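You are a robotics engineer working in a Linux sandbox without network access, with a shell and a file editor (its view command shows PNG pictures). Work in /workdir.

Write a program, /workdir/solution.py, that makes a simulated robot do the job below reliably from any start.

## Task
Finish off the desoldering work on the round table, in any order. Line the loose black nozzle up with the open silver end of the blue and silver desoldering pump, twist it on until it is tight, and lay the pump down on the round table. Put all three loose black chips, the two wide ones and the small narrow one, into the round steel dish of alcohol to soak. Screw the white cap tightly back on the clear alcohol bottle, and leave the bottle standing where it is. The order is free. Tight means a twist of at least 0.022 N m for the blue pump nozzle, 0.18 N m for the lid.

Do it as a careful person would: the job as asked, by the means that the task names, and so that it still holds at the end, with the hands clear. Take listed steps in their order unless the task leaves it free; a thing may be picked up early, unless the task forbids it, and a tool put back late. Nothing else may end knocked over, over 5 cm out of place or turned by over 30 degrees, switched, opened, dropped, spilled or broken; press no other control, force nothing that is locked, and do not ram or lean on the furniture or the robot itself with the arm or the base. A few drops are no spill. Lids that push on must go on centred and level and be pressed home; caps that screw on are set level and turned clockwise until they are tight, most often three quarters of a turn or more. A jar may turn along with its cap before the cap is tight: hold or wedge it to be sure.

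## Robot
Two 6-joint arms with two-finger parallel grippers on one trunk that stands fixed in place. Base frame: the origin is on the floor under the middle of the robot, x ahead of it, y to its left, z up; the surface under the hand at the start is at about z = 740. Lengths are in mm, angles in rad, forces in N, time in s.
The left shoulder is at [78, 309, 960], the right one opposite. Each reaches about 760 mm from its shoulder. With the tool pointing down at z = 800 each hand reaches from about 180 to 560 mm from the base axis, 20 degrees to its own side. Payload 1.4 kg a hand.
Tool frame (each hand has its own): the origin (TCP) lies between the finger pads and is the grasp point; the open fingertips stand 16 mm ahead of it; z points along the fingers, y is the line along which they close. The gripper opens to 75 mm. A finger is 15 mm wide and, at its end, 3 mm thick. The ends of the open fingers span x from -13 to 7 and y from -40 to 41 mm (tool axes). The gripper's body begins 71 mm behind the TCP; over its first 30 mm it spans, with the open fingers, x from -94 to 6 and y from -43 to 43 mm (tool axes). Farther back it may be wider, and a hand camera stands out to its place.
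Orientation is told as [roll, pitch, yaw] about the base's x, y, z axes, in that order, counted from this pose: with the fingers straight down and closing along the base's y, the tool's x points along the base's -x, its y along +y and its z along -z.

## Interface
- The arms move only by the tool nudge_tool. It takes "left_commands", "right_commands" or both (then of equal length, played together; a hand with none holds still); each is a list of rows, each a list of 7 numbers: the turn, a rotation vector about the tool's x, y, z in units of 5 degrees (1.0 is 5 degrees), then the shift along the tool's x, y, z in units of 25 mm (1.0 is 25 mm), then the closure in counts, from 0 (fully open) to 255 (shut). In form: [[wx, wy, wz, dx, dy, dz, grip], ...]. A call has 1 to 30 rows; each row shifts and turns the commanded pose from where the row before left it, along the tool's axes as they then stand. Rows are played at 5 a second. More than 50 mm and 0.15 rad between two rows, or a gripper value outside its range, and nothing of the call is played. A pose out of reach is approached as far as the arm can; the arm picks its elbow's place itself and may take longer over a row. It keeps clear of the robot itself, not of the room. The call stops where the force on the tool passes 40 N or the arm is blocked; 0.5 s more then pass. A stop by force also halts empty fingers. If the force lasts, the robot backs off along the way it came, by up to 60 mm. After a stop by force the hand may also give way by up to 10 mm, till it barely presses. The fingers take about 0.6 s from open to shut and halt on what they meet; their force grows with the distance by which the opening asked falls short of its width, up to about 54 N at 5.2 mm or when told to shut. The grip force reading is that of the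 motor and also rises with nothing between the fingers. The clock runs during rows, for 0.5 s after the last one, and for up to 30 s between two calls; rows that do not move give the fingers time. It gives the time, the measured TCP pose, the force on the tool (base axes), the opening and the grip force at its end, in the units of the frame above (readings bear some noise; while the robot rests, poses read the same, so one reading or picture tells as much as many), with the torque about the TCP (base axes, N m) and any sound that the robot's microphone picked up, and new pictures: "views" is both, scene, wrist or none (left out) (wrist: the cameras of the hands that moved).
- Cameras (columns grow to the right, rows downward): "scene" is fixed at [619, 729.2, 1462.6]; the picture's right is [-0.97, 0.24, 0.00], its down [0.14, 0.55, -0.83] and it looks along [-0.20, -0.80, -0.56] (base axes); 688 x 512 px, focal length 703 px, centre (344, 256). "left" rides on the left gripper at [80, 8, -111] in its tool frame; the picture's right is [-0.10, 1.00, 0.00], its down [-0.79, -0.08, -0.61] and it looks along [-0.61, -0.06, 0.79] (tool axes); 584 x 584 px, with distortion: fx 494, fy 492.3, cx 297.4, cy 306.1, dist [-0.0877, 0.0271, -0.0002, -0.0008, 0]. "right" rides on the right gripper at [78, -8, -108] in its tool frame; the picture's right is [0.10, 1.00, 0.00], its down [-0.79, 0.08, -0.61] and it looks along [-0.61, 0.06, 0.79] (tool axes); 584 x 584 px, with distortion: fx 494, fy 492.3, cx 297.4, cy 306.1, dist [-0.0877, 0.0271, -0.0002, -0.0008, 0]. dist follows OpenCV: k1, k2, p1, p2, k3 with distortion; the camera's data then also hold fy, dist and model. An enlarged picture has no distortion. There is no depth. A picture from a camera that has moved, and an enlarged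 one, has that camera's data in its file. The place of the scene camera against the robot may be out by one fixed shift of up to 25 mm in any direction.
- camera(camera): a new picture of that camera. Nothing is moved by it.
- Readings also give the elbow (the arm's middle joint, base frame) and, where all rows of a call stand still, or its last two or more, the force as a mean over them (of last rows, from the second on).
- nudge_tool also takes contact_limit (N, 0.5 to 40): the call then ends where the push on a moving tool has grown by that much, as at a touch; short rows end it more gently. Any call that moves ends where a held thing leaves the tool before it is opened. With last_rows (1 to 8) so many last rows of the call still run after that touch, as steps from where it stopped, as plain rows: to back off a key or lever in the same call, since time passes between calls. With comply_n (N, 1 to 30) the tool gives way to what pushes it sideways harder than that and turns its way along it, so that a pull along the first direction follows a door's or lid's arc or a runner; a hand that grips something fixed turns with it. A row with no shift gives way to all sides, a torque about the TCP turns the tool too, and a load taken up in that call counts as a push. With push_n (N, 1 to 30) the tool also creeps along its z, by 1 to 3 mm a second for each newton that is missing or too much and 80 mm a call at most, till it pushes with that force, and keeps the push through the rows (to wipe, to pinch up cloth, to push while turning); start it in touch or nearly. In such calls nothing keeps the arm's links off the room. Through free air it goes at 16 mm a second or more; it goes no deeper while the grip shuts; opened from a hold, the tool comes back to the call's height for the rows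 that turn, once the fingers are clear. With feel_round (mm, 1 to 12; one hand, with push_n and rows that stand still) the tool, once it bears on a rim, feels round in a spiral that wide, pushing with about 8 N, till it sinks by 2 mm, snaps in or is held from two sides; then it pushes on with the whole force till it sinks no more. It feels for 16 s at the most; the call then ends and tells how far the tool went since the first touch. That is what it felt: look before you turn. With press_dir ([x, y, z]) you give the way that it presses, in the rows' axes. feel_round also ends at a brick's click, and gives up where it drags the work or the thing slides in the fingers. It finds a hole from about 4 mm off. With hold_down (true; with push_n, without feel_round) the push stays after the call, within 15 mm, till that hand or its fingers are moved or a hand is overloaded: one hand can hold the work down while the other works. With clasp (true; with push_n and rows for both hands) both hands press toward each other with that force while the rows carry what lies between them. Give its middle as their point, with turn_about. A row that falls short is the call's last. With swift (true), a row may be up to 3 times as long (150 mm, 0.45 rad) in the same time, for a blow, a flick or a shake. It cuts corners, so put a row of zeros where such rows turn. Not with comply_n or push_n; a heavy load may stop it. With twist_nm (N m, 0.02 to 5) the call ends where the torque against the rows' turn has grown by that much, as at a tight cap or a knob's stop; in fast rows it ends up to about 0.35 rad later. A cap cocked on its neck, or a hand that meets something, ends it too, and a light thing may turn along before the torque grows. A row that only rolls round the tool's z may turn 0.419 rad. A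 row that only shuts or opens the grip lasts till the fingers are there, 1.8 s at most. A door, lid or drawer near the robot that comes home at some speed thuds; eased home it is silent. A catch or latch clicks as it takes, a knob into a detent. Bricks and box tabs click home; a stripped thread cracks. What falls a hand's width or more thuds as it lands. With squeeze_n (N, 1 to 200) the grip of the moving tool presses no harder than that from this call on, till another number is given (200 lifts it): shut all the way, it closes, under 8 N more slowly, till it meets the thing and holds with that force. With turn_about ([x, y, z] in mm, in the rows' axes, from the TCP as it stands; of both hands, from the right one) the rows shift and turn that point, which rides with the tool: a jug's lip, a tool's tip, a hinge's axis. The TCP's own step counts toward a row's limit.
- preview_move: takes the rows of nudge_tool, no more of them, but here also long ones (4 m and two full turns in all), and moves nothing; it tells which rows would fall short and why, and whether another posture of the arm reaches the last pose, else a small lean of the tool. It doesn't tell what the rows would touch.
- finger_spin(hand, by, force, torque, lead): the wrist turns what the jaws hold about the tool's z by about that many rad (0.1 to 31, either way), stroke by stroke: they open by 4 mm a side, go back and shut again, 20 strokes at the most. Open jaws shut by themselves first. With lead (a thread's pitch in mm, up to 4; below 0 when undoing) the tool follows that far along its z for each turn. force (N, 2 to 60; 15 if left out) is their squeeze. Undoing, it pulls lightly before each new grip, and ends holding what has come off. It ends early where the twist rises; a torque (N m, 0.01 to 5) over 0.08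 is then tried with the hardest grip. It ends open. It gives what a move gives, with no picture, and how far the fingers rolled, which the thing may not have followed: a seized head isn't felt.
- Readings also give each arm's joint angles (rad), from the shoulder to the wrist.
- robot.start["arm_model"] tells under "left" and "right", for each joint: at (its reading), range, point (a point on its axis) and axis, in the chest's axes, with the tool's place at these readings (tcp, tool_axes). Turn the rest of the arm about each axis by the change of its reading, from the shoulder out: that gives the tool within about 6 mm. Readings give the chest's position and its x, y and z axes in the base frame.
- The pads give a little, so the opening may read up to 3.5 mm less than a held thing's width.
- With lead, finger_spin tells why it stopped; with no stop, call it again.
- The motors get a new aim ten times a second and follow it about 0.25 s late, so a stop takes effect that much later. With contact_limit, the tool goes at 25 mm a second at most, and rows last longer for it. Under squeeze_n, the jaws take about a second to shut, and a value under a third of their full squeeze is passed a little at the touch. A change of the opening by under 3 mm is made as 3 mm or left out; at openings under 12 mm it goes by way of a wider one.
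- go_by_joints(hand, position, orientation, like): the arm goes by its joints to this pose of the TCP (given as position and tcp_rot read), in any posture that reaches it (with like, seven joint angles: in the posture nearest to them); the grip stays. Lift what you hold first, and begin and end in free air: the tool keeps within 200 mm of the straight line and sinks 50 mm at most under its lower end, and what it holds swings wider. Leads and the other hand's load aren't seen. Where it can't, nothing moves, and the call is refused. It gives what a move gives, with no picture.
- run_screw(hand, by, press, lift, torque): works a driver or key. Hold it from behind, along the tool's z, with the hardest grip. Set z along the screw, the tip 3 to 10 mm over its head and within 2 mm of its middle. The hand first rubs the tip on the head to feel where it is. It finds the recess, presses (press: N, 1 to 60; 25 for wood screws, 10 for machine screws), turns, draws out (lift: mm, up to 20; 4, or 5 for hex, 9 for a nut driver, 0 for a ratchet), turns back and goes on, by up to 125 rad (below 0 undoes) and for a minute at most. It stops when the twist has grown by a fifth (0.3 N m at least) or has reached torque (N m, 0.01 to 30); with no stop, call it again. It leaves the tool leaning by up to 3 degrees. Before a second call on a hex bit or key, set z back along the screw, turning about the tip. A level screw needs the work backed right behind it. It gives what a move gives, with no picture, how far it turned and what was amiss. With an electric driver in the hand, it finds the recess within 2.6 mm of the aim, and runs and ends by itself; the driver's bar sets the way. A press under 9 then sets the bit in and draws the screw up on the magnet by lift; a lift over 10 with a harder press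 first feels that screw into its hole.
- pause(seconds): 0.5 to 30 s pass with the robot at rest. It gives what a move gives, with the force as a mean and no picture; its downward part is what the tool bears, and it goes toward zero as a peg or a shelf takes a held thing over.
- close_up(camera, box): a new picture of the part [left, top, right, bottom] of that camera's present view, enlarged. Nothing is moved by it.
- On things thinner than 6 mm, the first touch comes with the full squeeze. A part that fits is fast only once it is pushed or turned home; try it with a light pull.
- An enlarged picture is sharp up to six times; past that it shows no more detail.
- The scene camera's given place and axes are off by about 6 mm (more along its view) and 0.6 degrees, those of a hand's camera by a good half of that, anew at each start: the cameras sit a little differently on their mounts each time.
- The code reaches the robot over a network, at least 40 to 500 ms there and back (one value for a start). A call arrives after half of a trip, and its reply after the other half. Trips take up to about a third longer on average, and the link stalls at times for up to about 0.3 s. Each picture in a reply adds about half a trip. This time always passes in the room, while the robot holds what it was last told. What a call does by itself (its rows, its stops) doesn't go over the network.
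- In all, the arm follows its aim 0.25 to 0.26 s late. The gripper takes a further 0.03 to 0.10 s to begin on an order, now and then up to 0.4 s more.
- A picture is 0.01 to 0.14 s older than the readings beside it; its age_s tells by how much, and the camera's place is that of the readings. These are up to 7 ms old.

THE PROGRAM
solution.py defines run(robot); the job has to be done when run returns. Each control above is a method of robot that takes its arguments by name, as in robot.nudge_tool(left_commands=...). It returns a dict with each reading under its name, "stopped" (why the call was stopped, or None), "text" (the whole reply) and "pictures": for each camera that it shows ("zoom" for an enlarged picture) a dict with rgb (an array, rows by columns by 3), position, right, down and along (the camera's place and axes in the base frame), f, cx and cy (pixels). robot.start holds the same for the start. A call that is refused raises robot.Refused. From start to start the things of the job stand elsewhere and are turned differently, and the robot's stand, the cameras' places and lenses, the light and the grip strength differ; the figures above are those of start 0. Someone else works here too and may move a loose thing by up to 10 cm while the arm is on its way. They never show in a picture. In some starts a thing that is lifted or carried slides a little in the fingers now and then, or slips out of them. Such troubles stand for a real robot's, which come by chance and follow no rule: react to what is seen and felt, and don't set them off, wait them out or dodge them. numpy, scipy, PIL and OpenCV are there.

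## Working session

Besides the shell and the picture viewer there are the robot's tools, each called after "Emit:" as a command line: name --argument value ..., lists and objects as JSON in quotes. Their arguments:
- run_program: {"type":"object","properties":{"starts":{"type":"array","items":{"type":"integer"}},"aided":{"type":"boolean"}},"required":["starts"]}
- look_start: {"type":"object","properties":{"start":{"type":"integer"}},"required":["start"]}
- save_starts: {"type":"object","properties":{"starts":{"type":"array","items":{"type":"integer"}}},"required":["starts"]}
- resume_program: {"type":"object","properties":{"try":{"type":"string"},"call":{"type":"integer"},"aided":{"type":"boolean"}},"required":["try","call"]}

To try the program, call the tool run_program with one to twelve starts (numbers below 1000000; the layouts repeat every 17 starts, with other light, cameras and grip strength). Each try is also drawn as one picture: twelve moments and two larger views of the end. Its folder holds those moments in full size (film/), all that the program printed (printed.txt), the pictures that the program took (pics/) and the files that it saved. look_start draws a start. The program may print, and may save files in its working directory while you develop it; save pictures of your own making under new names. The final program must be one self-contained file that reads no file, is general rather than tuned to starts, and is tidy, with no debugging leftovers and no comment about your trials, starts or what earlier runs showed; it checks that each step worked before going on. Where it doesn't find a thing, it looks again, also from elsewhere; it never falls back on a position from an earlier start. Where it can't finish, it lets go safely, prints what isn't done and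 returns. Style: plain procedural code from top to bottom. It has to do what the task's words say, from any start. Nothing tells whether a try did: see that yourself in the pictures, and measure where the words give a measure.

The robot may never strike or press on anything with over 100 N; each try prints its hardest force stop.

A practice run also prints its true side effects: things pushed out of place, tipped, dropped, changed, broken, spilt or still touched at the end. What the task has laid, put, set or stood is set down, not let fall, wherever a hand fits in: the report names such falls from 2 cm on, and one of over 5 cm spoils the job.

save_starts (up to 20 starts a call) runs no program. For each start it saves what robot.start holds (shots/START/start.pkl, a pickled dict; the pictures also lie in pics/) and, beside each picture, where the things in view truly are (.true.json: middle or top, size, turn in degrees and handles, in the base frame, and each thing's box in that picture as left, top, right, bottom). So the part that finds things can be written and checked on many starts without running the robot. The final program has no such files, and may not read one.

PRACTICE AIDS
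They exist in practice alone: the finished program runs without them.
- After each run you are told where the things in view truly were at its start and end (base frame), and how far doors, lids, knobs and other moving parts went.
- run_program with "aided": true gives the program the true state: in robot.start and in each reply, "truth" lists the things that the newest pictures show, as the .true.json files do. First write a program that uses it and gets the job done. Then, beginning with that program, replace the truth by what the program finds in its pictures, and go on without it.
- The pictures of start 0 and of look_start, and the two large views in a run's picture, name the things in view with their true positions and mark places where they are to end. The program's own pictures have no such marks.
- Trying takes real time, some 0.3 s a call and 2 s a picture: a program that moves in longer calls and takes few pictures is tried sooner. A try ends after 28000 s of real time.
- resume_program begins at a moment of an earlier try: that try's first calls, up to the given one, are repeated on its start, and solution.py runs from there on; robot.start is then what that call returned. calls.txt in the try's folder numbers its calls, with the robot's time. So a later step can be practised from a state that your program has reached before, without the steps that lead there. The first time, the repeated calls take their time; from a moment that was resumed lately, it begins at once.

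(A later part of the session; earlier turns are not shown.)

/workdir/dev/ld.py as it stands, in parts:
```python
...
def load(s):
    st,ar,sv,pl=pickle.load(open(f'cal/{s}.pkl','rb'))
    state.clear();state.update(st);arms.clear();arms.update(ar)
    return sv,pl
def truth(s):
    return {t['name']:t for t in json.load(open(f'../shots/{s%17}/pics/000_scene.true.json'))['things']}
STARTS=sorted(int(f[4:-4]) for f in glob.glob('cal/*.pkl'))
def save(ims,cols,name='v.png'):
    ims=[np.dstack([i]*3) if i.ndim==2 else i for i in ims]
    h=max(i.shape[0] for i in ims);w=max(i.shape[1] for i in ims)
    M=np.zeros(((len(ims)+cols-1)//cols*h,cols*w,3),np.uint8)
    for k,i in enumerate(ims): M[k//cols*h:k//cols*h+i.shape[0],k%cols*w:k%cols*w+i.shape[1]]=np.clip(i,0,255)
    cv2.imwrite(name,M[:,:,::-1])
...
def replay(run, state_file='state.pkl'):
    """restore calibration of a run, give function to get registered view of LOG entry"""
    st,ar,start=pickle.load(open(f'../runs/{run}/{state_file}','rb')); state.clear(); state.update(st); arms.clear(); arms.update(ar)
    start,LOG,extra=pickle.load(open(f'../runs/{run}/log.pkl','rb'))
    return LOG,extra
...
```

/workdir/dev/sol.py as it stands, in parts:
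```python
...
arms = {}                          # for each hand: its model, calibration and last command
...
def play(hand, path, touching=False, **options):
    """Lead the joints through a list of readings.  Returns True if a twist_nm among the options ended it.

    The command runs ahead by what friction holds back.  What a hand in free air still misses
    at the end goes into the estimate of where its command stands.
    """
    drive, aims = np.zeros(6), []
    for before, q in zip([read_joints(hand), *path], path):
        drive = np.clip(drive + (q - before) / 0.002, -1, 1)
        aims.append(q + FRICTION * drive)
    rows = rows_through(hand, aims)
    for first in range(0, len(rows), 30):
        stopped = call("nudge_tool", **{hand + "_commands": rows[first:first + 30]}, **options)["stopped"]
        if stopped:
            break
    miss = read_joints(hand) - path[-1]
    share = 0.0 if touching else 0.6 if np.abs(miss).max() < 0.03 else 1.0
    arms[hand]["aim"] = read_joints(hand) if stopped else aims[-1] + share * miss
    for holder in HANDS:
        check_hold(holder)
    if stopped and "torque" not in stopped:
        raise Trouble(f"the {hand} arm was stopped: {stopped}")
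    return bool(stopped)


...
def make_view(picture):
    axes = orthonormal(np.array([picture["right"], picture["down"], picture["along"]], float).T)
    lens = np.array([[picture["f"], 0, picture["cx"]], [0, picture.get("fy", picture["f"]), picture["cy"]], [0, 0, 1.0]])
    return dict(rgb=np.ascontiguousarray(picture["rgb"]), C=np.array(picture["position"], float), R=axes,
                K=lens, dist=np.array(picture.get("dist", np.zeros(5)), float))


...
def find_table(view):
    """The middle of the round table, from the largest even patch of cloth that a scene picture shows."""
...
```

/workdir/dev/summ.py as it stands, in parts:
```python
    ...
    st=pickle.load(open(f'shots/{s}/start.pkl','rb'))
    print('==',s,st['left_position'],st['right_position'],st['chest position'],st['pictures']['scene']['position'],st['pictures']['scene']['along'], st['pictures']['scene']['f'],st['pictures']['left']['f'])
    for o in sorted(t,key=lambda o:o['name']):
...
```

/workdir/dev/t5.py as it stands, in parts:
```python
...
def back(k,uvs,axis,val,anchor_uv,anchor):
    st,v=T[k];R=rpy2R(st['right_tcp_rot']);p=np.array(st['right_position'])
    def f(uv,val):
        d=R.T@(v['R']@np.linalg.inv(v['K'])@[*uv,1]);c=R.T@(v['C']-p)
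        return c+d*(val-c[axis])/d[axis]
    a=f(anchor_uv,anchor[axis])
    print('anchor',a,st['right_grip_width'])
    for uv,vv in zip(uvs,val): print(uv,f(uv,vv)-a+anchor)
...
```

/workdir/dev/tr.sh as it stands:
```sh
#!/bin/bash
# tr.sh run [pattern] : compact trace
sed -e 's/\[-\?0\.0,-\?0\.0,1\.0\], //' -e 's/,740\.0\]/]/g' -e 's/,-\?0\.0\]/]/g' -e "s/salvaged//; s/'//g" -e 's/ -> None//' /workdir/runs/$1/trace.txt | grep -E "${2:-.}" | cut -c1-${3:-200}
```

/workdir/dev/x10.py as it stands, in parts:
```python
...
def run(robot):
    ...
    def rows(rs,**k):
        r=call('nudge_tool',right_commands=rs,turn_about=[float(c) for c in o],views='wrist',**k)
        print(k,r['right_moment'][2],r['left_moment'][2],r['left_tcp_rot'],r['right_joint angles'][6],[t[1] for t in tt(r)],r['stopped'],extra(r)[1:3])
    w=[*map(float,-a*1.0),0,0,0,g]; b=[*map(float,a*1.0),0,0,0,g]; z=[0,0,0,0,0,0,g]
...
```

View /workdir/runs/022_start25/film.png

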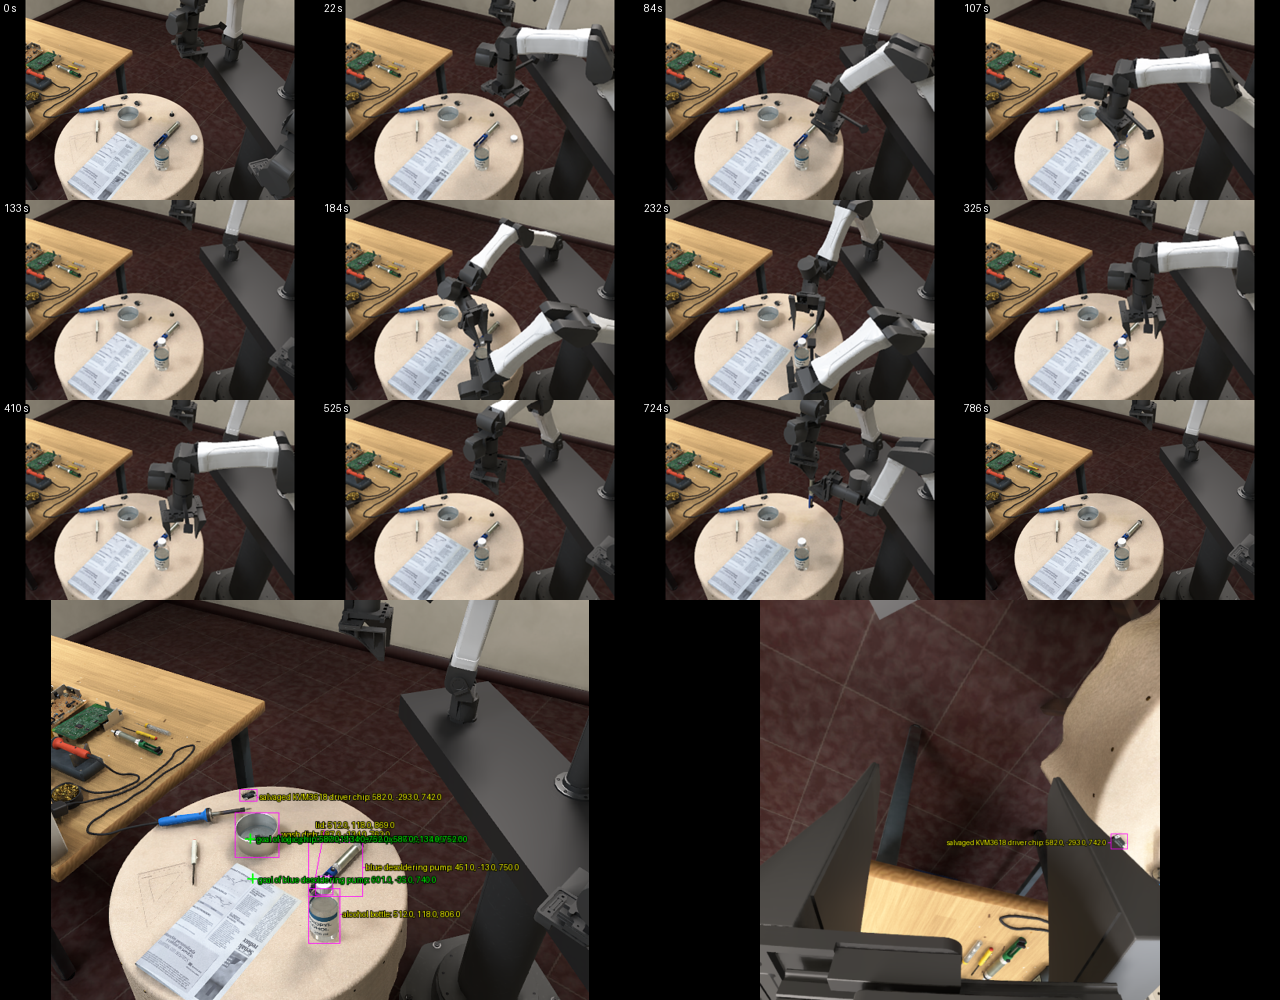

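```bash
cd /workdir; dev/tr.sh 022_start30 . 190 | tail -60; cat runs/022_start30/printed.txt
```

```text
[620 1116.1] set_down left 
[646 1171.2] find -> (dish, [544.3,-30.0], 0.0, 0.7) 
[646 1171.2] find -> (bottle, [492.4,275.5], 0.0, 0.48) 
[646 1171.2] find -> (pump, [415.4,93.8], 0.59, 0.71) 
[646 1171.2] find -> (nozzle, [448.0,-73.3], 0.0, 0.91) 
[646 1171.2] find -> (wide chip, [491.5,-128.6], 0.83, 0.89) 
[646 1171.2] find -> (wide chip, [503.5,35.8], 3.52, 0.89) 
[646 1171.2] find -> (narrow chip, [504.2,-87.4], 2.36, 0.83) 
[646 1171.2] best_way (pump, [415.4,93.8], 0.59, 0.71) ... -> [left, 3.14, 0.0] 
[646 1171.2] best_way (nozzle, [448.0,-73.3], 0.0, 0.91) ... -> [right, 0.52, 0.19] 
[650 1190.2] fit_round -> [[449.8,-74.0], 0.97] (near, 9.84, 0) d=[1.8,-0.7]
[655 1194.6] fit_round -> [[450.0,-73.9], 0.96] (near, 9.84, 0) d=[0.19,0.11]
[657 1197.5] touch right None from [-0.2,-0.2,2.3] miss [0.44,0.35,0.68] foot None F [0.3, -0.2, 1.6]
[659 1201.1] pick_up (nozzle, [450.0,-73.9], 0.0, 0.91) [right, 0.52, 0.19] w=19.1 foot=[2.9,-0.1,18.9]
[664 1212.7] refine_flat -> (pump, [412.2,89.9], 0.63, 0.43) d=[-3.2,-3.9] dyaw=0.04
[668 1216.8] refine_flat -> (pump, [411.1,89.0], 0.63, 0.42) d=[-4.3,-4.8] dyaw=0.04
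[670 1219.5] touch left None from [0.8,-0.3,3.6] miss [-1.3,0.3,0.2] foot None F [0.4, 0.1, 2.0]
[672 1222.6] pick_up (pump, [415.4,93.8], 0.59, 0.71) [left, 3.14, 0.0] w=18.2 foot=[29.7,0.0,17.1]
[672 1222.6] plan_meeting left right -> [[420.0,-100.0,952.0], 0.0] 
[679 1241.8] stroke_range right [420.0,-100.0,952.0] 0.19 -> [1.57, -0.69] 
[693 1270.9] fit_round -> [[417.7,-104.9,965.6], [-0.05,0.06,1.0], 0.5] (whole, 9.25, 0) d=[1.0,-1.4,1.6]
[697 1273.9] fit_round -> [[2.6,0.2,18.5], [-0.19,-0.01,-0.98], 0.9] (near, 9.84, 0) d=[-0.24,0.31,-0.43]
[698 1273.9] fit_round -> [[417.4,-103.7,965.7], [-0.06,0.06,1.0], 0.49] (whole, 9.25, 0) d=[-0.3,1.2,0.1]
[698 1273.9] start_thread RAISED Trouble("the pumps mouth is not where it was")
[706 1296.1] touch right nozzle from [-11.8,-1.4,43.9] miss [-11.8,-1.0,43.4] foot [437.4,-75.0,782.7] F [-2.5, 0.4, 9.8]
[708 1298.4] set_down right 
[720 1330.3] touch left pump from [0.1,0.5,6.1] miss [1.6,-1.4,3.8] foot [418.1,93.0,743.8] F [0.4, 0.6, 2.5]
[722 1333.0] set_down left 
[748 1387.6] find -> (dish, [544.3,-30.0], 0.0, 0.7) 
[748 1387.6] find -> (bottle, [492.3,275.5], 0.0, 0.49) 
[748 1387.6] find -> (pump, [419.7,93.2], 0.63, 0.69) 
[748 1387.6] find -> (nozzle, [435.4,-74.2], 0.0, 0.94) 
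[748 1387.6] find -> (wide chip, [491.5,-128.6], 0.83, 0.88) 
[748 1387.6] find -> (wide chip, [503.5,35.9], 3.52, 0.89) 
[748 1387.6] find -> (narrow chip, [504.4,-87.6], 2.36, 0.83) 
[748 1387.6] best_way (pump, [419.7,93.2], 0.63, 0.69) ... -> [left, 3.14, 0.0] 
[748 1387.6] best_way (nozzle, [435.4,-74.2], 0.0, 0.94) ... -> [right, 0.52, 0.19] 
[752 1400.5] fit_round -> [[436.9,-74.2], 0.96] (near, 9.84, 0) d=[1.5,0.0]
[757 1404.8] fit_round -> [[437.0,-74.2], 0.94] (near, 9.84, 0) d=[0.12,0.06]
[759 1407.4] touch right None from [0.0,-0.1,2.3] miss [-0.81,-0.51,-0.95] foot None F [2.5, 1.3, 2.2]
[761 1411.1] pick_up (nozzle, [437.0,-74.2], 0.0, 0.94) [right, 0.52, 0.19] w=19.1 foot=[1.1,0.0,18.2]
[766 1422.1] refine_flat -> (pump, [414.6,92.0], 0.59, 0.43) d=[-5.1,-1.2] dyaw=-0.04
[770 1425.8] refine_flat -> (pump, [414.3,89.7], 0.63, 0.41) d=[-5.4,-3.6] dyaw=0.00
[774 1430.0] touch left None from [-0.0,0.9,2.8] miss [-1.2,0.3,-0.9] foot None F [-4.6, 2.9, 2.3]
[776 1433.1] pick_up (pump, [419.7,93.2], 0.63, 0.69) [left, 3.14, 0.0] w=18.2 foot=[29.2,-0.1,17.1]
[776 1433.1] plan_meeting left right -> [[420.0,-100.0,952.0], 0.0] 
[783 1450.5] stroke_range right [420.0,-100.0,952.0] 0.19 -> [1.57, -0.69] 
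[797 1476.1] fit_round -> [[420.7,-99.7,940.6], [0.02,0.04,1.0], 0.39] (whole, 9.25, 0) d=[0.6,0.4,0.62]
[806 1496.8] touch right nozzle from [-5.7,-10.3,111.6] miss [-5.7,-10.3,111.5] foot [433.1,-83.8,851.5] F [0.8, -0.7, 1.8]
[807 1497.8] SOUND heard: thud
[808 1499.7] set_down right 
[820 1532.1] touch left pump from [1.3,0.1,7.9] miss [2.0,-1.6,3.6] foot [422.5,91.9,743.6] F [0.5, -0.2, 1.8]
[822 1534.7] set_down left 
[848 1585.4] find -> (dish, [544.4,-30.0], 0.0, 0.7) 
[848 1585.4] find -> (bottle, [492.4,275.5], 0.0, 0.48) 
[848 1585.4] find -> (pump, [425.8,91.2], 0.67, 0.69) 
[848 1585.4] find -> (nozzle, [431.7,-86.1], 0.0, 0.89) 
[848 1585.4] find -> (wide chip, [491.5,-128.6], 0.83, 0.89) 
[848 1585.4] find -> (wide chip, [503.5,35.9], 3.52, 0.89) 
[848 1585.4] find -> (narrow chip, [504.3,-87.4], 2.36, 0.85) 
Could not soak one wide chip: the wide chip is not where it was.
Could not soak one wide chip: the wide chip is not where it was.
Could not soak one wide chip: the wide chip is not where it was.
Not done: soak one wide chip.
Could not soak the other wide chip: the wide chip is not where it was.
Could not soak the other wide chip: the wide chip is not where it was.
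Could not soak the other wide chip: the wide chip is not where it was.
Not done: soak the other wide chip.
Could not soak the narrow chip: the narrow chip is not where it was.
Could not soak the narrow chip: the narrow chip is not where it was.
Could not soak the narrow chip: the narrow chip is not where it was.
Not done: soak the narrow chip.
Could not screw the nozzle on the pump: the pump's mouth was not found.
Could not screw the nozzle on the pump: the pump's mouth is not where it was.
Could not screw the nozzle on the pump: the pump's mouth was not found.
Not done: screw the nozzle on the pump.
```

```bash
cd /workdir/dev; cat > t40.py <<'E'
from ld import *
LOG,F=replay('022_start30')
for i in list(range(672,680))+list(range(698,708)):
    n,a,r,p=LOG[i]
    rows={k:len(v) for k,v in a.items() if 'commands' in k}
    print('---',i,n,rows,{k:v for k,v in a.items() if 'commands' not in k})
    t=r['text']
    print([l for l in t.split('\n') if not any(l.startswith(s) for s in('left_','right_','chest','time'))])
    print(r.get('time_s'),r.get('left_position'),r.get('left_joint angles'),r.get('left_elbow'),r.get('right_position'),r.get('right_joint angles'))
print(arms['left']['limits'])
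E
python3 t40.py
```

```text
--- 672 nudge_tool {'left_commands': 10} {}
["left joints allow a turn about the tool's z of: [0.175, -4.014]"]
1229.3 [391.2, 77.5, 919.9] [0.696, 0.447, 0.0, 1.513, 1.171, 1.566, -1.822] [163.1, 214.0, 1197.9] [456.3, -117.5, 823.6] [0.417, 0.705, 0.0, 1.487, 0.724, 1.52, -0.04]
--- 673 nudge_tool {'left_commands': 30} {}
["left joints allow a turn about the tool's z of: [1.745, -2.269]"]
1235.9 [435.1, -61.4, 855.8] [0.799, 0.559, 0.0, 2.169, -0.777, 1.593, -0.302] [170.9, 185.2, 1184.1] [455.5, -121.3, 823.7] [0.41, 0.703, 0.0, 1.487, 0.733, 1.524, -0.042]
--- 674 nudge_tool {'left_commands': 9} {}
["left joints allow a turn about the tool's z of: [2.094, -1.92]"]
1238.4 [414.0, -89.3, 907.7] [0.833, 0.583, 0.0, 2.293, -1.272, 1.58, 0.03] [171.0, 178.1, 1180.1] [457.3, -124.5, 827.3] [0.405, 0.695, 0.0, 1.487, 0.737, 1.527, -0.051]
--- 675 nudge_tool {'left_commands': 1} {}
["left joints allow a turn about the tool's z of: [1.396, -1.396]"]
1239.2 [414.6, -91.3, 909.5] [0.834, 0.613, 0.0, 2.293, -1.342, 1.576, 0.03] [175.1, 172.9, 1176.1] [458.1, -126.1, 827.2] [0.401, 0.695, 0.0, 1.487, 0.737, 1.532, -0.051]
--- 676 nudge_tool {'left_commands': 1} {}
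["left joints allow a turn about the tool's z of: [1.047, -1.047]"]
1240.1 [415.3, -91.5, 909.4] [0.829, 0.63, 0.0, 2.293, -1.379, 1.566, 0.03] [178.8, 170.0, 1173.0] [458.4, -127.1, 827.2] [0.401, 0.695, 0.0, 1.487, 0.737, 1.534, -0.051]
--- 677 nudge_tool {'left_commands': 1} {}
["left joints allow a turn about the tool's z of: [1.047, -1.047]"]
1240.9 [415.5, -91.8, 911.2] [0.827, 0.632, 0.0, 2.292, -1.386, 1.557, 0.035] [179.0, 171.2, 1173.0] [458.7, -127.6, 827.3] [0.4, 0.695, 0.0, 1.487, 0.737, 1.536, -0.051]
--- 678 nudge_tool {'left_commands': 1} {}
["left joints allow a turn about the tool's z of: [1.047, -1.047]"]
1241.8 [415.6, -92.7, 911.9] [0.831, 0.632, 0.0, 2.288, -1.386, 1.564, 0.033] [179.0, 170.0, 1172.9] [459.1, -128.2, 827.4] [0.398, 0.695, 0.0, 1.487, 0.737, 1.538, -0.051]
--- 679 nudge_tool {'right_commands': 12} {}
["right joints allow a turn about the tool's z of: [2.094, -2.094]"]
1247.9 [415.3, -102.6, 939.7] [0.838, 0.632, 0.0, 2.269, -1.47, 1.548, 0.033] [178.1, 169.1, 1173.0] [458.1, -130.0, 1002.6] [0.396, 0.658, 0.0, 0.84, 1.415, 1.538, -0.052]
--- 698 nudge_tool {'right_commands': 4} {}
["right joints allow a turn about the tool's z of: [0.0, -0.873]"]
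1280.5 [415.0, -105.1, 943.1] [0.841, 0.63, 0.0, 2.26, -1.47, 1.546, 0.035] [176.9, 169.0, 1172.9] [455.8, -78.8, 1048.6] [0.546, 0.639, 0.0, 0.693, 1.506, 1.44, -1.051]
--- 699 nudge_tool {'right_commands': 17} {}
["right joints allow a turn about the tool's z of: [2.094, -2.094]"]
1284.7 [415.0, -105.2, 943.4] [0.841, 0.63, 0.0, 2.26, -1.47, 1.546, 0.035] [176.9, 169.0, 1172.9] [474.8, -58.4, 923.2] [0.517, 1.023, 0.0, 0.51, 1.461, 1.529, -0.035]
--- 700 nudge_tool {'right_commands': 7} {}
["right joints allow a turn about the tool's z of: [1.396, -0.524]"]
1286.7 [407.0, -108.6, 917.9] [0.85, 0.632, 0.0, 2.262, -1.374, 1.524, 0.035] [176.1, 167.8, 1172.9] [450.1, -73.6, 842.7] [0.515, 0.742, 0.0, 1.34, 0.838, 1.529, -0.033]
--- 701 camera {} {'camera': 'right'}
['taken']
None None None None None None
--- 702 nudge_tool {'right_commands': 8} {}
['right hand out of reach, approached as far as the arm can: row 6 (row 6: the arm would meet the other arm; short by 7.0 mm and 0.0 rad)', "right joints allow a turn about the tool's z of: [0.698, 0.0]"]
1289.1 [402.9, -102.4, 882.5] [0.85, 0.653, 0.0, 2.269, -1.279, 1.531, 0.035] [179.1, 165.0, 1169.7] [445.9, -70.7, 803.1] [0.518, 0.815, 0.0, 1.377, 0.759, 1.518, -0.023]
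--- 703 nudge_tool {'right_commands': 5} {}
['right hand out of reach, approached as far as the arm can: row 1 (row 1: the arm would meet the other arm; short by 8.0 mm and 0.017 rad)', "right joints allow a turn about the tool's z of: [0.698, 0.0]"]
1290.0 [402.9, -102.3, 882.4] [0.85, 0.653, 0.0, 2.269, -1.279, 1.531, 0.035] [179.1, 165.0, 1169.7] [445.9, -70.7, 803.0] [0.518, 0.815, 0.0, 1.377, 0.759, 1.518, -0.023]
--- 704 nudge_tool {'right_commands': 5} {}
['right hand out of reach, approached as far as the arm can: row 1 (row 1: the arm would meet the other arm; short by 8.0 mm and 0.0 rad)', "right joints allow a turn about the tool's z of: [0.698, 0.0]"]
1290.8 [402.9, -102.2, 882.3] [0.85, 0.653, 0.0, 2.269, -1.279, 1.531, 0.035] [179.1, 164.0, 1169.9] [446.0, -70.6, 803.0] [0.518, 0.815, 0.0, 1.377, 0.757, 1.518, -0.023]
--- 705 nudge_tool {'right_commands': 23} {}
["right joints allow a turn about the tool's z of: [0.698, 0.0]"]
1296.1 [403.0, -101.7, 881.7] [0.848, 0.654, 0.0, 2.271, -1.281, 1.532, 0.035] [179.1, 164.0, 1169.9] [446.0, -70.2, 802.5] [0.52, 0.817, 0.0, 1.377, 0.754, 1.518, -0.021]
--- 706 nudge_tool {'right_commands': 1} {'squeeze_n': 200}
["right joints allow a turn about the tool's z of: [0.698, 0.0]"]
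1297.1 [402.8, -101.3, 880.8] [0.848, 0.654, 0.0, 2.271, -1.278, 1.532, 0.035] [179.1, 164.0, 1169.9] [445.9, -69.4, 801.8] [0.52, 0.817, 0.0, 1.381, 0.749, 1.513, -0.023]
--- 707 nudge_tool {'right_commands': 3} {}
["right joints allow a turn about the tool's z of: [2.094, -0.698]"]
1298.4 [410.3, -106.2, 920.4] [0.846, 0.651, 0.0, 2.264, -1.426, 1.538, 0.035] [179.2, 164.9, 1170.0] [445.3, -69.8, 842.0] [0.518, 0.784, 0.0, 1.272, 0.915, 1.511, -0.024]
[[-2.58  3.02]
 [-1.54  2.06]
 [ 0.42  3.05]
 [-1.54  1.54]
 [ 0.03  3.11]
 [-2.06  2.06]]
```

```bash
cd /workdir/dev; cat > t41.py <<'E'
from ld import *
print(STARTS)
for s in range(17):
    T=truth(s)
    if s==0: print(list(T))
    o=[]
    for k in ['blue desoldering pump','blue pump nozzle','alcohol bottle','lid','wash dish']:
        t=[v for n,v in T.items() if n==k]
        o.append((t[0].get('centre',t[0].get('top'))[:2],t[0].get('yaw')) if t else None)
    st=pickle.load(open(f'../shots/{s}/start.pkl','rb'))
    tb=find_table(make_view(st['pictures']['scene']))
    print(s,tb[:2],*[f"{tuple(int(c) for c in x[0])}{'' if i else x[1]}" if x else None for i,x in enumerate(o)],[ (tuple(int(c) for c in v['centre'][:2]),int(v['yaw'])) for n,v in T.items() if 'chip' in n])
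E
python3 t41.py; grep -h "plan_meeting\|best_way (pump" ../runs/0{18,19,20,21,22}*/trace.txt | cut -c1-150 | sort | uniq | head -20
```

```text
[0, 1, 3, 5, 7, 8, 10, 11, 13, 15]
['alcohol bottle', 'salvaged KVM3618T driver chip', 'wash dish', 'salvaged KVM3618 driver chip', 'logic chip', 'blue desoldering pump', 'round table', 'blue pump nozzle', 'blue pump release button', 'lid', 'blue pump plunger', 'blue soldering iron', 'white pocket screwdriver']
0 [537. -24.] (384, -14)-52.0 (332, -120) (421, 126) (290, 35) (484, -107) [((370, -169), -114), ((461, -257), -111), ((423, -49), 88)]
1 [561.  -6.] (419, 21)-52.0 (368, -85) (423, 144) (325, 71) (523, -94) [((436, -72), 137), ((546, -265), 69), ((513, -216), -60)]
2 [486.  24.] (348, 21)-52.0 (297, -85) (402, 195) (255, 71) (481, -99) [((372, -81), 101), ((408, -202), -112), ((383, -3), -127)]
3 [534.  21.] (384, 56)-52.0 (332, -49) (450, 205) (290, 106) (465, 6) [((406, -97), -119), ((482, -188), -61), ((454, -115), 163)]
4 [537. -45.] (384, -14)-52.0 (332, -120) (402, 99) (290, 35) (462, -148) [((404, -201), 105), ((492, -262), -46), ((431, -86), 40)]
5 [543.  51.] (384, 56)-52.0 (332, -49) (449, 230) (290, 106) (437, -18) [((506, -222), -103), ((470, -181), 121), ((476, -128), 124)]
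6 [516.  48.] (384, 56)-52.0 (332, -49) (415, 195) (290, 106) (467, -13) [((455, -132), -43), ((489, -215), -8), ((374, -97), -66)]
7 [549.   6.] (419, 21)-52.0 (368, -85) (490, 129) (325, 71) (520, -107) [((451, -67), 90), ((507, -225), -158), ((413, -110), 36)]
8 [621. -39.] (454, -14)-52.0 (403, -120) (512, 118) (361, 35) (587, -134) [((529, -233), -76), ((582, -293), 19), ((499, -122), -137)]
9 [501.  39.] (384, 56)-52.0 (332, -49) (422, 192) (290, 106) (516, -63) [((390, -36), 1), ((375, -106), -79), ((448, -23), 6)]
10 [603.  42.] (454, 56)-52.0 (403, -49) (464, 187) (361, 106) (542, -50) [((459, -117), 94), ((511, -172), 9), ((476, -22), 21)]
11 [555.  12.] (419, 21)-52.0 (368, -85) (385, 107) (325, 71) (504, -76) [((419, -53), 50), ((401, -125), -158), ((334, -51), -13)]
12 [528.  -6.] (384, -14)-52.0 (332, -120) (473, 158) (290, 35) (490, -101) [((423, -198), -39), ((452, -245), -88), ((385, -139), 55)]
13 [576.  81.] (419, 92)-52.0 (368, -14) (496, 276) (325, 141) (552, -28) [((509, 40), -158), ((502, -129), 48), ((512, -86), -45)]
14 [501.  12.] (348, 21)-52.0 (297, -85) (359, 146) (255, 71) (481, -99) [((448, -232), 119), ((365, -86), 135), ((417, -20), -144)]
15 [591.   0.] (454, -14)-52.0 (403, -120) (429, 79) (361, 35) (574, -100) [((509, -164), 127), ((554, -282), -151), ((485, -115), 151)]
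16 [585. -18.] (454, -14)-52.0 (403, -120) (486, 133) (361, 35) (513, -82) [((589, -140), -146), ((538, -263), -148), ((467, -138), -41)]
[177 304.8] best_way (pump, [460.3,-10.0,740.0], 0.67, 0.71) ... -> [left, 3.14, 0.0] 
[197 330.7] best_way (pump, [460.3,-10.0,740.0], 0.67, 0.71) ... -> [left, 3.14, 0.0] 
[214 356.4] plan_meeting left right -> [[420.0,-100.0,952.0], 0.0] 
[243 380.1] best_way (pump, [428.6,23.6,740.0], 0.69, 0.69) ... -> [left, 3.14, 0.0] 
[257 350.1] best_way (pump, [384.4,53.7,740.0], 0.67, 0.72) ... -> [left, 3.14, 0.0] 
[259 352.9] best_way (pump, [396.0,-22.7,740.0], 0.63, 0.72) ... -> [left, 3.14, 0.0] 
[271 342.1] best_way (pump, [428.3,25.0,740.0], 0.65, 0.69) ... -> [left, 3.14, 0.0] 
[279 375.0] best_way (pump, [396.0,-22.7,740.0], 0.63, 0.72) ... -> [left, 3.14, 0.0] 
[291 365.2] best_way (pump, [428.3,25.0,740.0], 0.65, 0.69) ... -> [left, 3.14, 0.0] 
[297 398.4] plan_meeting left right -> [[380.0,-120.0,952.0], 0.0] 
[306 387.1] plan_meeting left right -> [[420.0,-100.0,952.0], 0.0] 
[308 417.7] best_way (pump, [384.4,53.7,740.0], 0.67, 0.72) ... -> [left, 3.14, 0.0] 
[310 516.2] best_way (pump, [429.5,24.3,740.0], 0.69, 0.69) ... -> [left, 3.14, 0.0] 
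[312 589.8] best_way (pump, [460.3,-10.4,740.0], 0.67, 0.71) ... -> [left, 3.14, 0.0] 
[322 438.3] plan_meeting left right -> [[420.0,-120.0,952.0], 0.3] 
[326 649.6] best_way (pump, [339.8,24.1,740.0], 0.59, 0.67) ... -> [left, 3.14, 0.0] 
[340 635.0] plan_meeting left right -> [[420.0,-100.0,952.0], 0.0] 
[378 652.4] best_way (pump, [429.6,24.3,740.0], 0.69, 0.69) ... -> [left, 3.14, 0.0] 
[392 798.6] best_way (pump, [338.3,25.8,740.0], 0.55, 0.66) ... -> [left, 3.14, 0.0] 
[405 698.5] plan_meeting left right -> [[420.0,-100.0,952.0], 0.0] 
```

```bash
cd /workdir/dev; cat > t42.py <<'E'
from ld import *
import re,collections
for run in ['021_start17','021_start25','021_start30','022_start18','022_start25','022_start30','022_start31']:
    start,LOG,extra=pickle.load(open(f'../runs/{run}/log.pkl','rb'))
    print(run,len(LOG))
    for i,(n,a,r,p) in enumerate(LOG):
        for l in r['text'].split('\n'):
            if not any(l.startswith(s) for s in('left_','right_','chest','time','taken','left joints allow','right joints allow')) and l.strip():
                print('  ',i,l[:170])
E
python3 t42.py | head -90
```

```text
021_start17 137
   3 2.66 times; it has an f, cx and cy of its own
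   4 2.27 times; it has an f, cx and cy of its own
   29 2.49 times; it has an f, cx and cy of its own
   34 2.51 times; it has an f, cx and cy of its own
   37 2.52 times; it has an f, cx and cy of its own
   42 2.51 times; it has an f, cx and cy of its own
   48 3.52 times; it has an f, cx and cy of its own
   52 2.80 times; it has an f, cx and cy of its own
   62 2.57 times; it has an f, cx and cy of its own
   63 2.64 times; it has an f, cx and cy of its own
   66 2.35 times; it has an f, cx and cy of its own
   67 2.66 times; it has an f, cx and cy of its own
   98 2.91 times; it has an f, cx and cy of its own
   101 2.64 times; it has an f, cx and cy of its own
   111 2.62 times; it has an f, cx and cy of its own
   120 2.60 times; it has an f, cx and cy of its own
   126 stopped in row 12 (right hand): the torque grew by the amount asked; the commanded pose is now the measured one
021_start25 87
   3 2.75 times; it has an f, cx and cy of its own
   4 2.37 times; it has an f, cx and cy of its own
   29 2.54 times; it has an f, cx and cy of its own
   32 2.52 times; it has an f, cx and cy of its own
   37 2.54 times; it has an f, cx and cy of its own
   42 2.55 times; it has an f, cx and cy of its own
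   47 3.59 times; it has an f, cx and cy of its own
   52 2.85 times; it has an f, cx and cy of its own
   60 2.59 times; it has an f, cx and cy of its own
   61 2.73 times; it has an f, cx and cy of its own
   64 2.42 times; it has an f, cx and cy of its own
   65 2.75 times; it has an f, cx and cy of its own
021_start30 202
   3 3.41 times; it has an f, cx and cy of its own
   4 3.44 times; it has an f, cx and cy of its own
   29 2.56 times; it has an f, cx and cy of its own
   32 2.54 times; it has an f, cx and cy of its own
   37 2.58 times; it has an f, cx and cy of its own
   40 2.59 times; it has an f, cx and cy of its own
   45 3.62 times; it has an f, cx and cy of its own
   49 2.88 times; it has an f, cx and cy of its own
   60 2.65 times; it has an f, cx and cy of its own
   61 2.79 times; it has an f, cx and cy of its own
   64 2.43 times; it has an f, cx and cy of its own
   65 2.80 times; it has an f, cx and cy of its own
   99 2.39 times; it has an f, cx and cy of its own
   100 2.80 times; it has an f, cx and cy of its own
   129 2.41 times; it has an f, cx and cy of its own
   130 2.80 times; it has an f, cx and cy of its own
   161 2.47 times; it has an f, cx and cy of its own
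   162 2.80 times; it has an f, cx and cy of its own
022_start18 481
   3 2.82 times; it has an f, cx and cy of its own
   4 3.14 times; it has an f, cx and cy of its own
   31 3.73 times; it has an f, cx and cy of its own
   36 2.96 times; it has an f, cx and cy of its own
   45 2.41 times; it has an f, cx and cy of its own
   46 2.84 times; it has an f, cx and cy of its own
   49 2.26 times; it has an f, cx and cy of its own
   50 2.87 times; it has an f, cx and cy of its own
   70 2.27 times; it has an f, cx and cy of its own
   71 2.87 times; it has an f, cx and cy of its own
   89 2.16 times; it has an f, cx and cy of its own
   98 2.96 times; it has an f, cx and cy of its own
   101 2.68 times; it has an f, cx and cy of its own
   113 2.66 times; it has an f, cx and cy of its own
   123 2.64 times; it has an f, cx and cy of its own
   135 2.65 times; it has an f, cx and cy of its own
   142 stopped in row 5 (right hand): the torque grew by the amount asked; the commanded pose is now the measured one
   246 3.68 times; it has an f, cx and cy of its own
   250 2.88 times; it has an f, cx and cy of its own
   266 right hand out of reach, approached as far as the arm can: row 1 (row 1: the arm would meet the other arm; short by 10.0 mm and 0.0 rad)
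   268 right hand out of reach, approached as far as the arm can: row 2 (row 2: the arm would meet the other arm; short by 10.0 mm and 0.0 rad)
   269 right hand out of reach, approached as far as the arm can: row 3 (row 3: the arm would meet the other arm; short by 8.0 mm and 0.0 rad)
   270 right hand out of reach, approached as far as the arm can: row 1 (row 1: the arm would meet the other arm; short by 8.0 mm and 0.0 rad)
   271 right hand out of reach, approached as far as the arm can: row 2 (row 2: the arm would meet the other arm; short by 4.0 mm and 0.0 rad)
   272 right hand out of reach, approached as far as the arm can: row 1 (row 1: the arm would meet the other arm; short by 8.0 mm and 0.0 rad)
   273 right hand out of reach, approached as far as the arm can: row 19 (row 19: the arm would meet the other arm; short by 3.0 mm and 0.0 rad)
   278 the left forearm leant on something, up to 8 N
   278 heard: thud
   279 right hand out of reach, approached as far as the arm can: row 2 (row 2: joint 4 at its end (1 is at the shoulder); short by 11.0 mm and 0.0 rad)
   308 2.81 times; it has an f, cx and cy of its own
   309 3.12 times; it has an f, cx and cy of its own
   313 3.66 times; it has an f, cx and cy of its own
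   318 2.90 times; it has an f, cx and cy of its own
   336 right hand out of reach, approached as far as the arm can: row 7 (row 7: the arm would meet the other arm; short by 3.0 mm and 0.0 rad)
   337 right hand out of reach, approached as far as the arm can: row 1 (row 1: the arm would meet the other arm; short by 8.0 mm and 0.0 rad)
   339 right hand out of reach, approached as far as the arm can: row 2 (row 2: the arm would meet the other arm; short by 8.0 mm and 0.0 rad)
   340 right hand out of reach, approached as far as the arm can: row 2 (row 2: the arm would meet the other arm; short by 5.0 mm and 0.0 rad)
   341 right hand out of reach, approached as far as the arm can: row 2 (row 2: the arm would meet the other arm; short by 6.0 mm and 0.0 rad)
   342 right hand out of reach, approached as far as the arm can: row 14 (row 14: the arm would meet the other arm; short by 3.0 mm and 0.0 rad)Traceback (most recent call last):
  File "/workdir/dev/t42.py", line 9, in <module>
    print('  ',i,l[:170])
    ~~~~~^^^^^^^^^^^^^^^^
BrokenPipeError: [Errno 32] Broken pipe
```

```bash
cd /workdir; for r in 18 25 31; do echo == $r; dev/tr.sh 022_start$r "twist|plan_tight|STOP" 230; done
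```

```text
== 18
[87 138.4] plan_tightening -> ... [left, 1.34, 1.15, [1.95, 0.55]]
[109 170.3] twist -> False [0.55, 0.26] F=[-3.9, -6.9, 2.3] Mz=0.13 off=[-2.6,0.5,-0.7] yaw=0.56 [(l bottle, [423.0, 145.0, 807.0], -93.0, 0), (lid, [422.0, 145.0, 871.0], -128.0, 0)]
[119 184.0] twist -> False [0.55, 0.26] F=[-4.5, -5.8, 2.5] Mz=0.11 off=[-2.6,0.9,1.0] yaw=0.56 [(l bottle, [423.0, 146.0, 807.0], -93.0, 0), (lid, [423.0, 145.0, 870.0], 152.0, 0)]
[131 199.2] twist -> False [0.55, 0.26] F=[-3.7, -6.8, 0.9] Mz=0.13 off=[-3.9,-0.2,1.4] yaw=0.56 [(l bottle, [423.0, 145.0, 807.0], -93.0, 0), (lid, [422.0, 145.0, 869.0], 73.0, 0)]
[143 214.3] STOP stopped in row 5 (right hand): the torque grew by the amount asked; the commanded pose is 
[143 214.3] twist -> True [0.55, 0.26] F=[-3.6, -1.8, 0.5] Mz=-0.17 off=[-2.7,-1.3,0.4] yaw=1.54 [(l bottle, [422.0, 145.0, 807.0], -92.0, 1), (lid, [422.0, 145.0, 869.0], 50.0, 1)]
[429 744.2] twist -> False [-0.09, 0.05] F=[-1.7, -1.5, -1.3] Mz=0.04 off=[0.7,0.1,2.1] yaw=-0.09 [(ing pump, [406.0, -102.0, 874.0], 38.0, 1), (p nozzle, [406.0, -103.0, 965.0], -82.0, 1)]
[432 747.8] twist -> False [-0.29, 0.05] F=[-4.2, -3.8, -4.1] Mz=0.07 off=[0.2,1.5,-1.3] yaw=-0.30 [(ing pump, [407.0, -103.0, 876.0], 38.0, 1), (p nozzle, [405.0, -103.0, 967.0], -95.0, 1)]
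[443 765.8] twist -> False [-0.29, 0.05] F=[-6.4, -3.1, -0.6] Mz=0.04 off=[1.6,-1.5,-0.9] yaw=-0.29 [(ing pump, [407.0, -103.0, 875.0], 39.0, 1), (p nozzle, [405.0, -102.0, 965.0], 174.0, 1)]
[450 780.8] twist -> False [-0.29, 0.05] F=[-3.2, -1.6, 0.3] Mz=0.05 off=[3.8,-1.6,-0.2] yaw=-0.29 [(ing pump, [407.0, -102.0, 875.0], 39.0, 1), (p nozzle, [406.0, -102.0, 965.0], 83.0, 1)]
[461 798.1] STOP stopped in row 14 (right hand): the torque grew by the amount asked; the commanded pose is
[461 798.1] twist -> True [-0.29, 0.05] F=[-0.2, -0.1, -0.1] Mz=-0.05 off=[1.3,-2.0,0.2] yaw=-0.19 [(ing pump, [407.0, -103.0, 876.0], 39.0, 1), (p nozzle, [405.0, -102.0, 965.0], 1.0, 1)]
== 25
[71 134.4] plan_tightening -> ... [left, 1.49, 1.3, [1.81, 0.48]]
[95 172.7] twist -> False [0.48, 0.26] F=[-4.8, -6.9, 2.0] Mz=0.08 off=[-2.1,-0.3,-2.1] yaw=0.48 [(l bottle, [511.0, 118.0, 807.0], 123.0, 1), (lid, [510.0, 118.0, 871.0], -133.0, 1)]
[104 189.1] twist -> False [0.48, 0.26] F=[-1.7, -2.6, 3.4] Mz=0.12 off=[-2.4,0.5,-1.3] yaw=0.49 [(l bottle, [511.0, 117.0, 807.0], 123.0, 0), (lid, [511.0, 118.0, 870.0], 151.0, 0)]
[116 207.4] twist -> False [0.48, 0.26] F=[-5.3, -6.5, 2.4] Mz=0.15 off=[-1.8,1.7,6.3] yaw=0.49 [(l bottle, [512.0, 118.0, 807.0], 124.0, 0), (lid, [512.0, 119.0, 869.0], 76.0, 0)]
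[128 223.7] STOP stopped in row 7 (right hand): the torque grew by the amount asked; the commanded pose is 
[128 223.7] twist -> True [0.48, 0.26] F=[-3.0, -1.2, 0.1] Mz=-0.22 off=[-2.1,-0.8,0.7] yaw=1.15 [(l bottle, [511.0, 118.0, 807.0], 123.0, 0), (lid, [511.0, 118.0, 869.0], 38.0, 0)]
[365 685.4] twist -> False [-0.09, 0.05] F=[-0.1, -0.6, -0.8] Mz=0.12 off=[1.3,-1.6,1.5] yaw=-0.09 [(ing pump, [413.0, -100.0, 876.0], 40.0, 1), (p nozzle, [413.0, -101.0, 966.0], -80.0, 1)]
[368 689.4] twist -> False [-0.29, 0.05] F=[-8.1, -5.1, -4.6] Mz=0.13 off=[1.1,-1.2,0.8] yaw=-0.29 [(ing pump, [414.0, -101.0, 880.0], 40.0, 1), (p nozzle, [413.0, -101.0, 970.0], -91.0, 0)]
[375 705.5] twist -> False [-0.29, 0.05] F=[-5.2, -2.9, -1.8] Mz=0.09 off=[2.5,-3.2,0.7] yaw=-0.29 [(ing pump, [414.0, -101.0, 882.0], 40.0, 1), (p nozzle, [412.0, -101.0, 972.0], 177.0, 1)]
[384 722.4] twist -> False [-0.29, 0.05] F=[-5.7, -4.7, 0.0] Mz=0.07 off=[2.3,-3.1,1.4] yaw=-0.29 [(ing pump, [413.0, -102.0, 883.0], 40.0, 1), (p nozzle, [411.0, -101.0, 973.0], 86.0, 1)]
[392 739.0] STOP stopped in row 14 (right hand): the torque grew by the amount asked; the commanded pose is
[392 739.0] twist -> True [-0.29, 0.05] F=[1.9, 0.0, 0.6] Mz=-0.03 off=[2.5,-3.7,0.7] yaw=-0.21 [(ing pump, [412.0, -102.0, 883.0], 40.0, 1), (p nozzle, [411.0, -102.0, 973.0], 1.0, 1)]
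== 31
[94 198.4] plan_tightening -> ... [left, 1.38, 1.15, [2.19, 0.79]]
[112 231.0] twist -> False [0.79, 0.26] F=[-2.1, -6.9, 0.6] Mz=0.13 off=[-3.4,-2.3,-1.4] yaw=0.80 [(l bottle, [358.0, 145.0, 807.0], 78.0, 1), (lid, [358.0, 145.0, 871.0], -127.0, 1)]
[121 245.6] twist -> False [0.79, 0.26] F=[-2.1, -5.4, 0.1] Mz=0.12 off=[-2.3,-0.7,-1.2] yaw=0.80 [(l bottle, [358.0, 144.0, 807.0], 78.0, 0), (lid, [358.0, 145.0, 870.0], 152.0, 0)]
[131 262.2] twist -> False [0.79, 0.26] F=[-3.4, -5.6, 1.2] Mz=0.05 off=[-1.1,-0.3,1.2] yaw=0.80 [(l bottle, [359.0, 145.0, 807.0], 78.0, 0), (lid, [359.0, 145.0, 869.0], 73.0, 1)]
[143 278.9] STOP stopped in row 5 (right hand): the torque grew by the amount asked; the commanded pose is 
[143 278.9] twist -> True [0.79, 0.26] F=[-3.5, -2.5, -0.4] Mz=-0.22 off=[-2.0,-0.5,1.3] yaw=1.76 [(l bottle, [359.0, 145.0, 807.0], 78.0, 1), (lid, [358.0, 146.0, 869.0], 48.0, 1)]
```

```bash
cd /workdir/dev; for r in 18 25 31; do ./tr.sh 022_start$r "plan_release|\(dish" 100 | grep -A1 plan_release; done
```

```text
[163 249.2] plan_release -> [[538.4,-92.9,774.1], M] 
[167 260.7] find -> (dish, [532.5,-89.1], 0.0, 0.7) 
[199 302.3] plan_release -> [[532.9,-82.8,775.1], M] 
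[202 312.9] find -> (dish, [532.8,-89.6], 0.0, 0.59) 
[227 350.7] plan_release -> [[525.5,-91.8,773.3], M] 
[230 360.9] find -> (dish, [532.4,-88.8], 0.0, 0.63) 
[150 263.2] plan_release -> [[588.0,-129.3,776.0], M] 
[153 270.5] find -> (dish, [592.5,-129.5], 0.0, 0.61) 
--
[295 560.5] plan_release -> [[607.8,-129.3,766.7], M] 
[299 569.3] find -> (dish, [592.7,-129.9], 0.0, 0.71) 
[164 318.1] plan_release -> [[477.2,-104.2,775.4], M] 
[167 331.9] find -> (dish, [473.8,-97.9], 0.0, 0.64) 
[195 374.9] plan_release -> [[477.0,-92.6,775.2], M] 
[198 383.8] find -> (dish, [473.8,-98.7], 0.0, 0.61) 
```

```bash
cd /workdir/dev; cat > t43.py <<'E'
from ld import *
ims=[]
for run,idx in [('022_start18',[166,201,229]),('022_start25',[152,298]),('022_start31',[197])]:
    LOG,F=replay(run)
    for i in idx:
        while not LOG[i][3]: i-=1
        ims.append(list(LOG[i][3].values())[0]['rgb'][::1,::1])
save([cv2.resize(i,None,fx=.7,fy=.7,interpolation=cv2.INTER_AREA) for i in ims],3)
E
python3 t43.py
```

```text
(no output)
```

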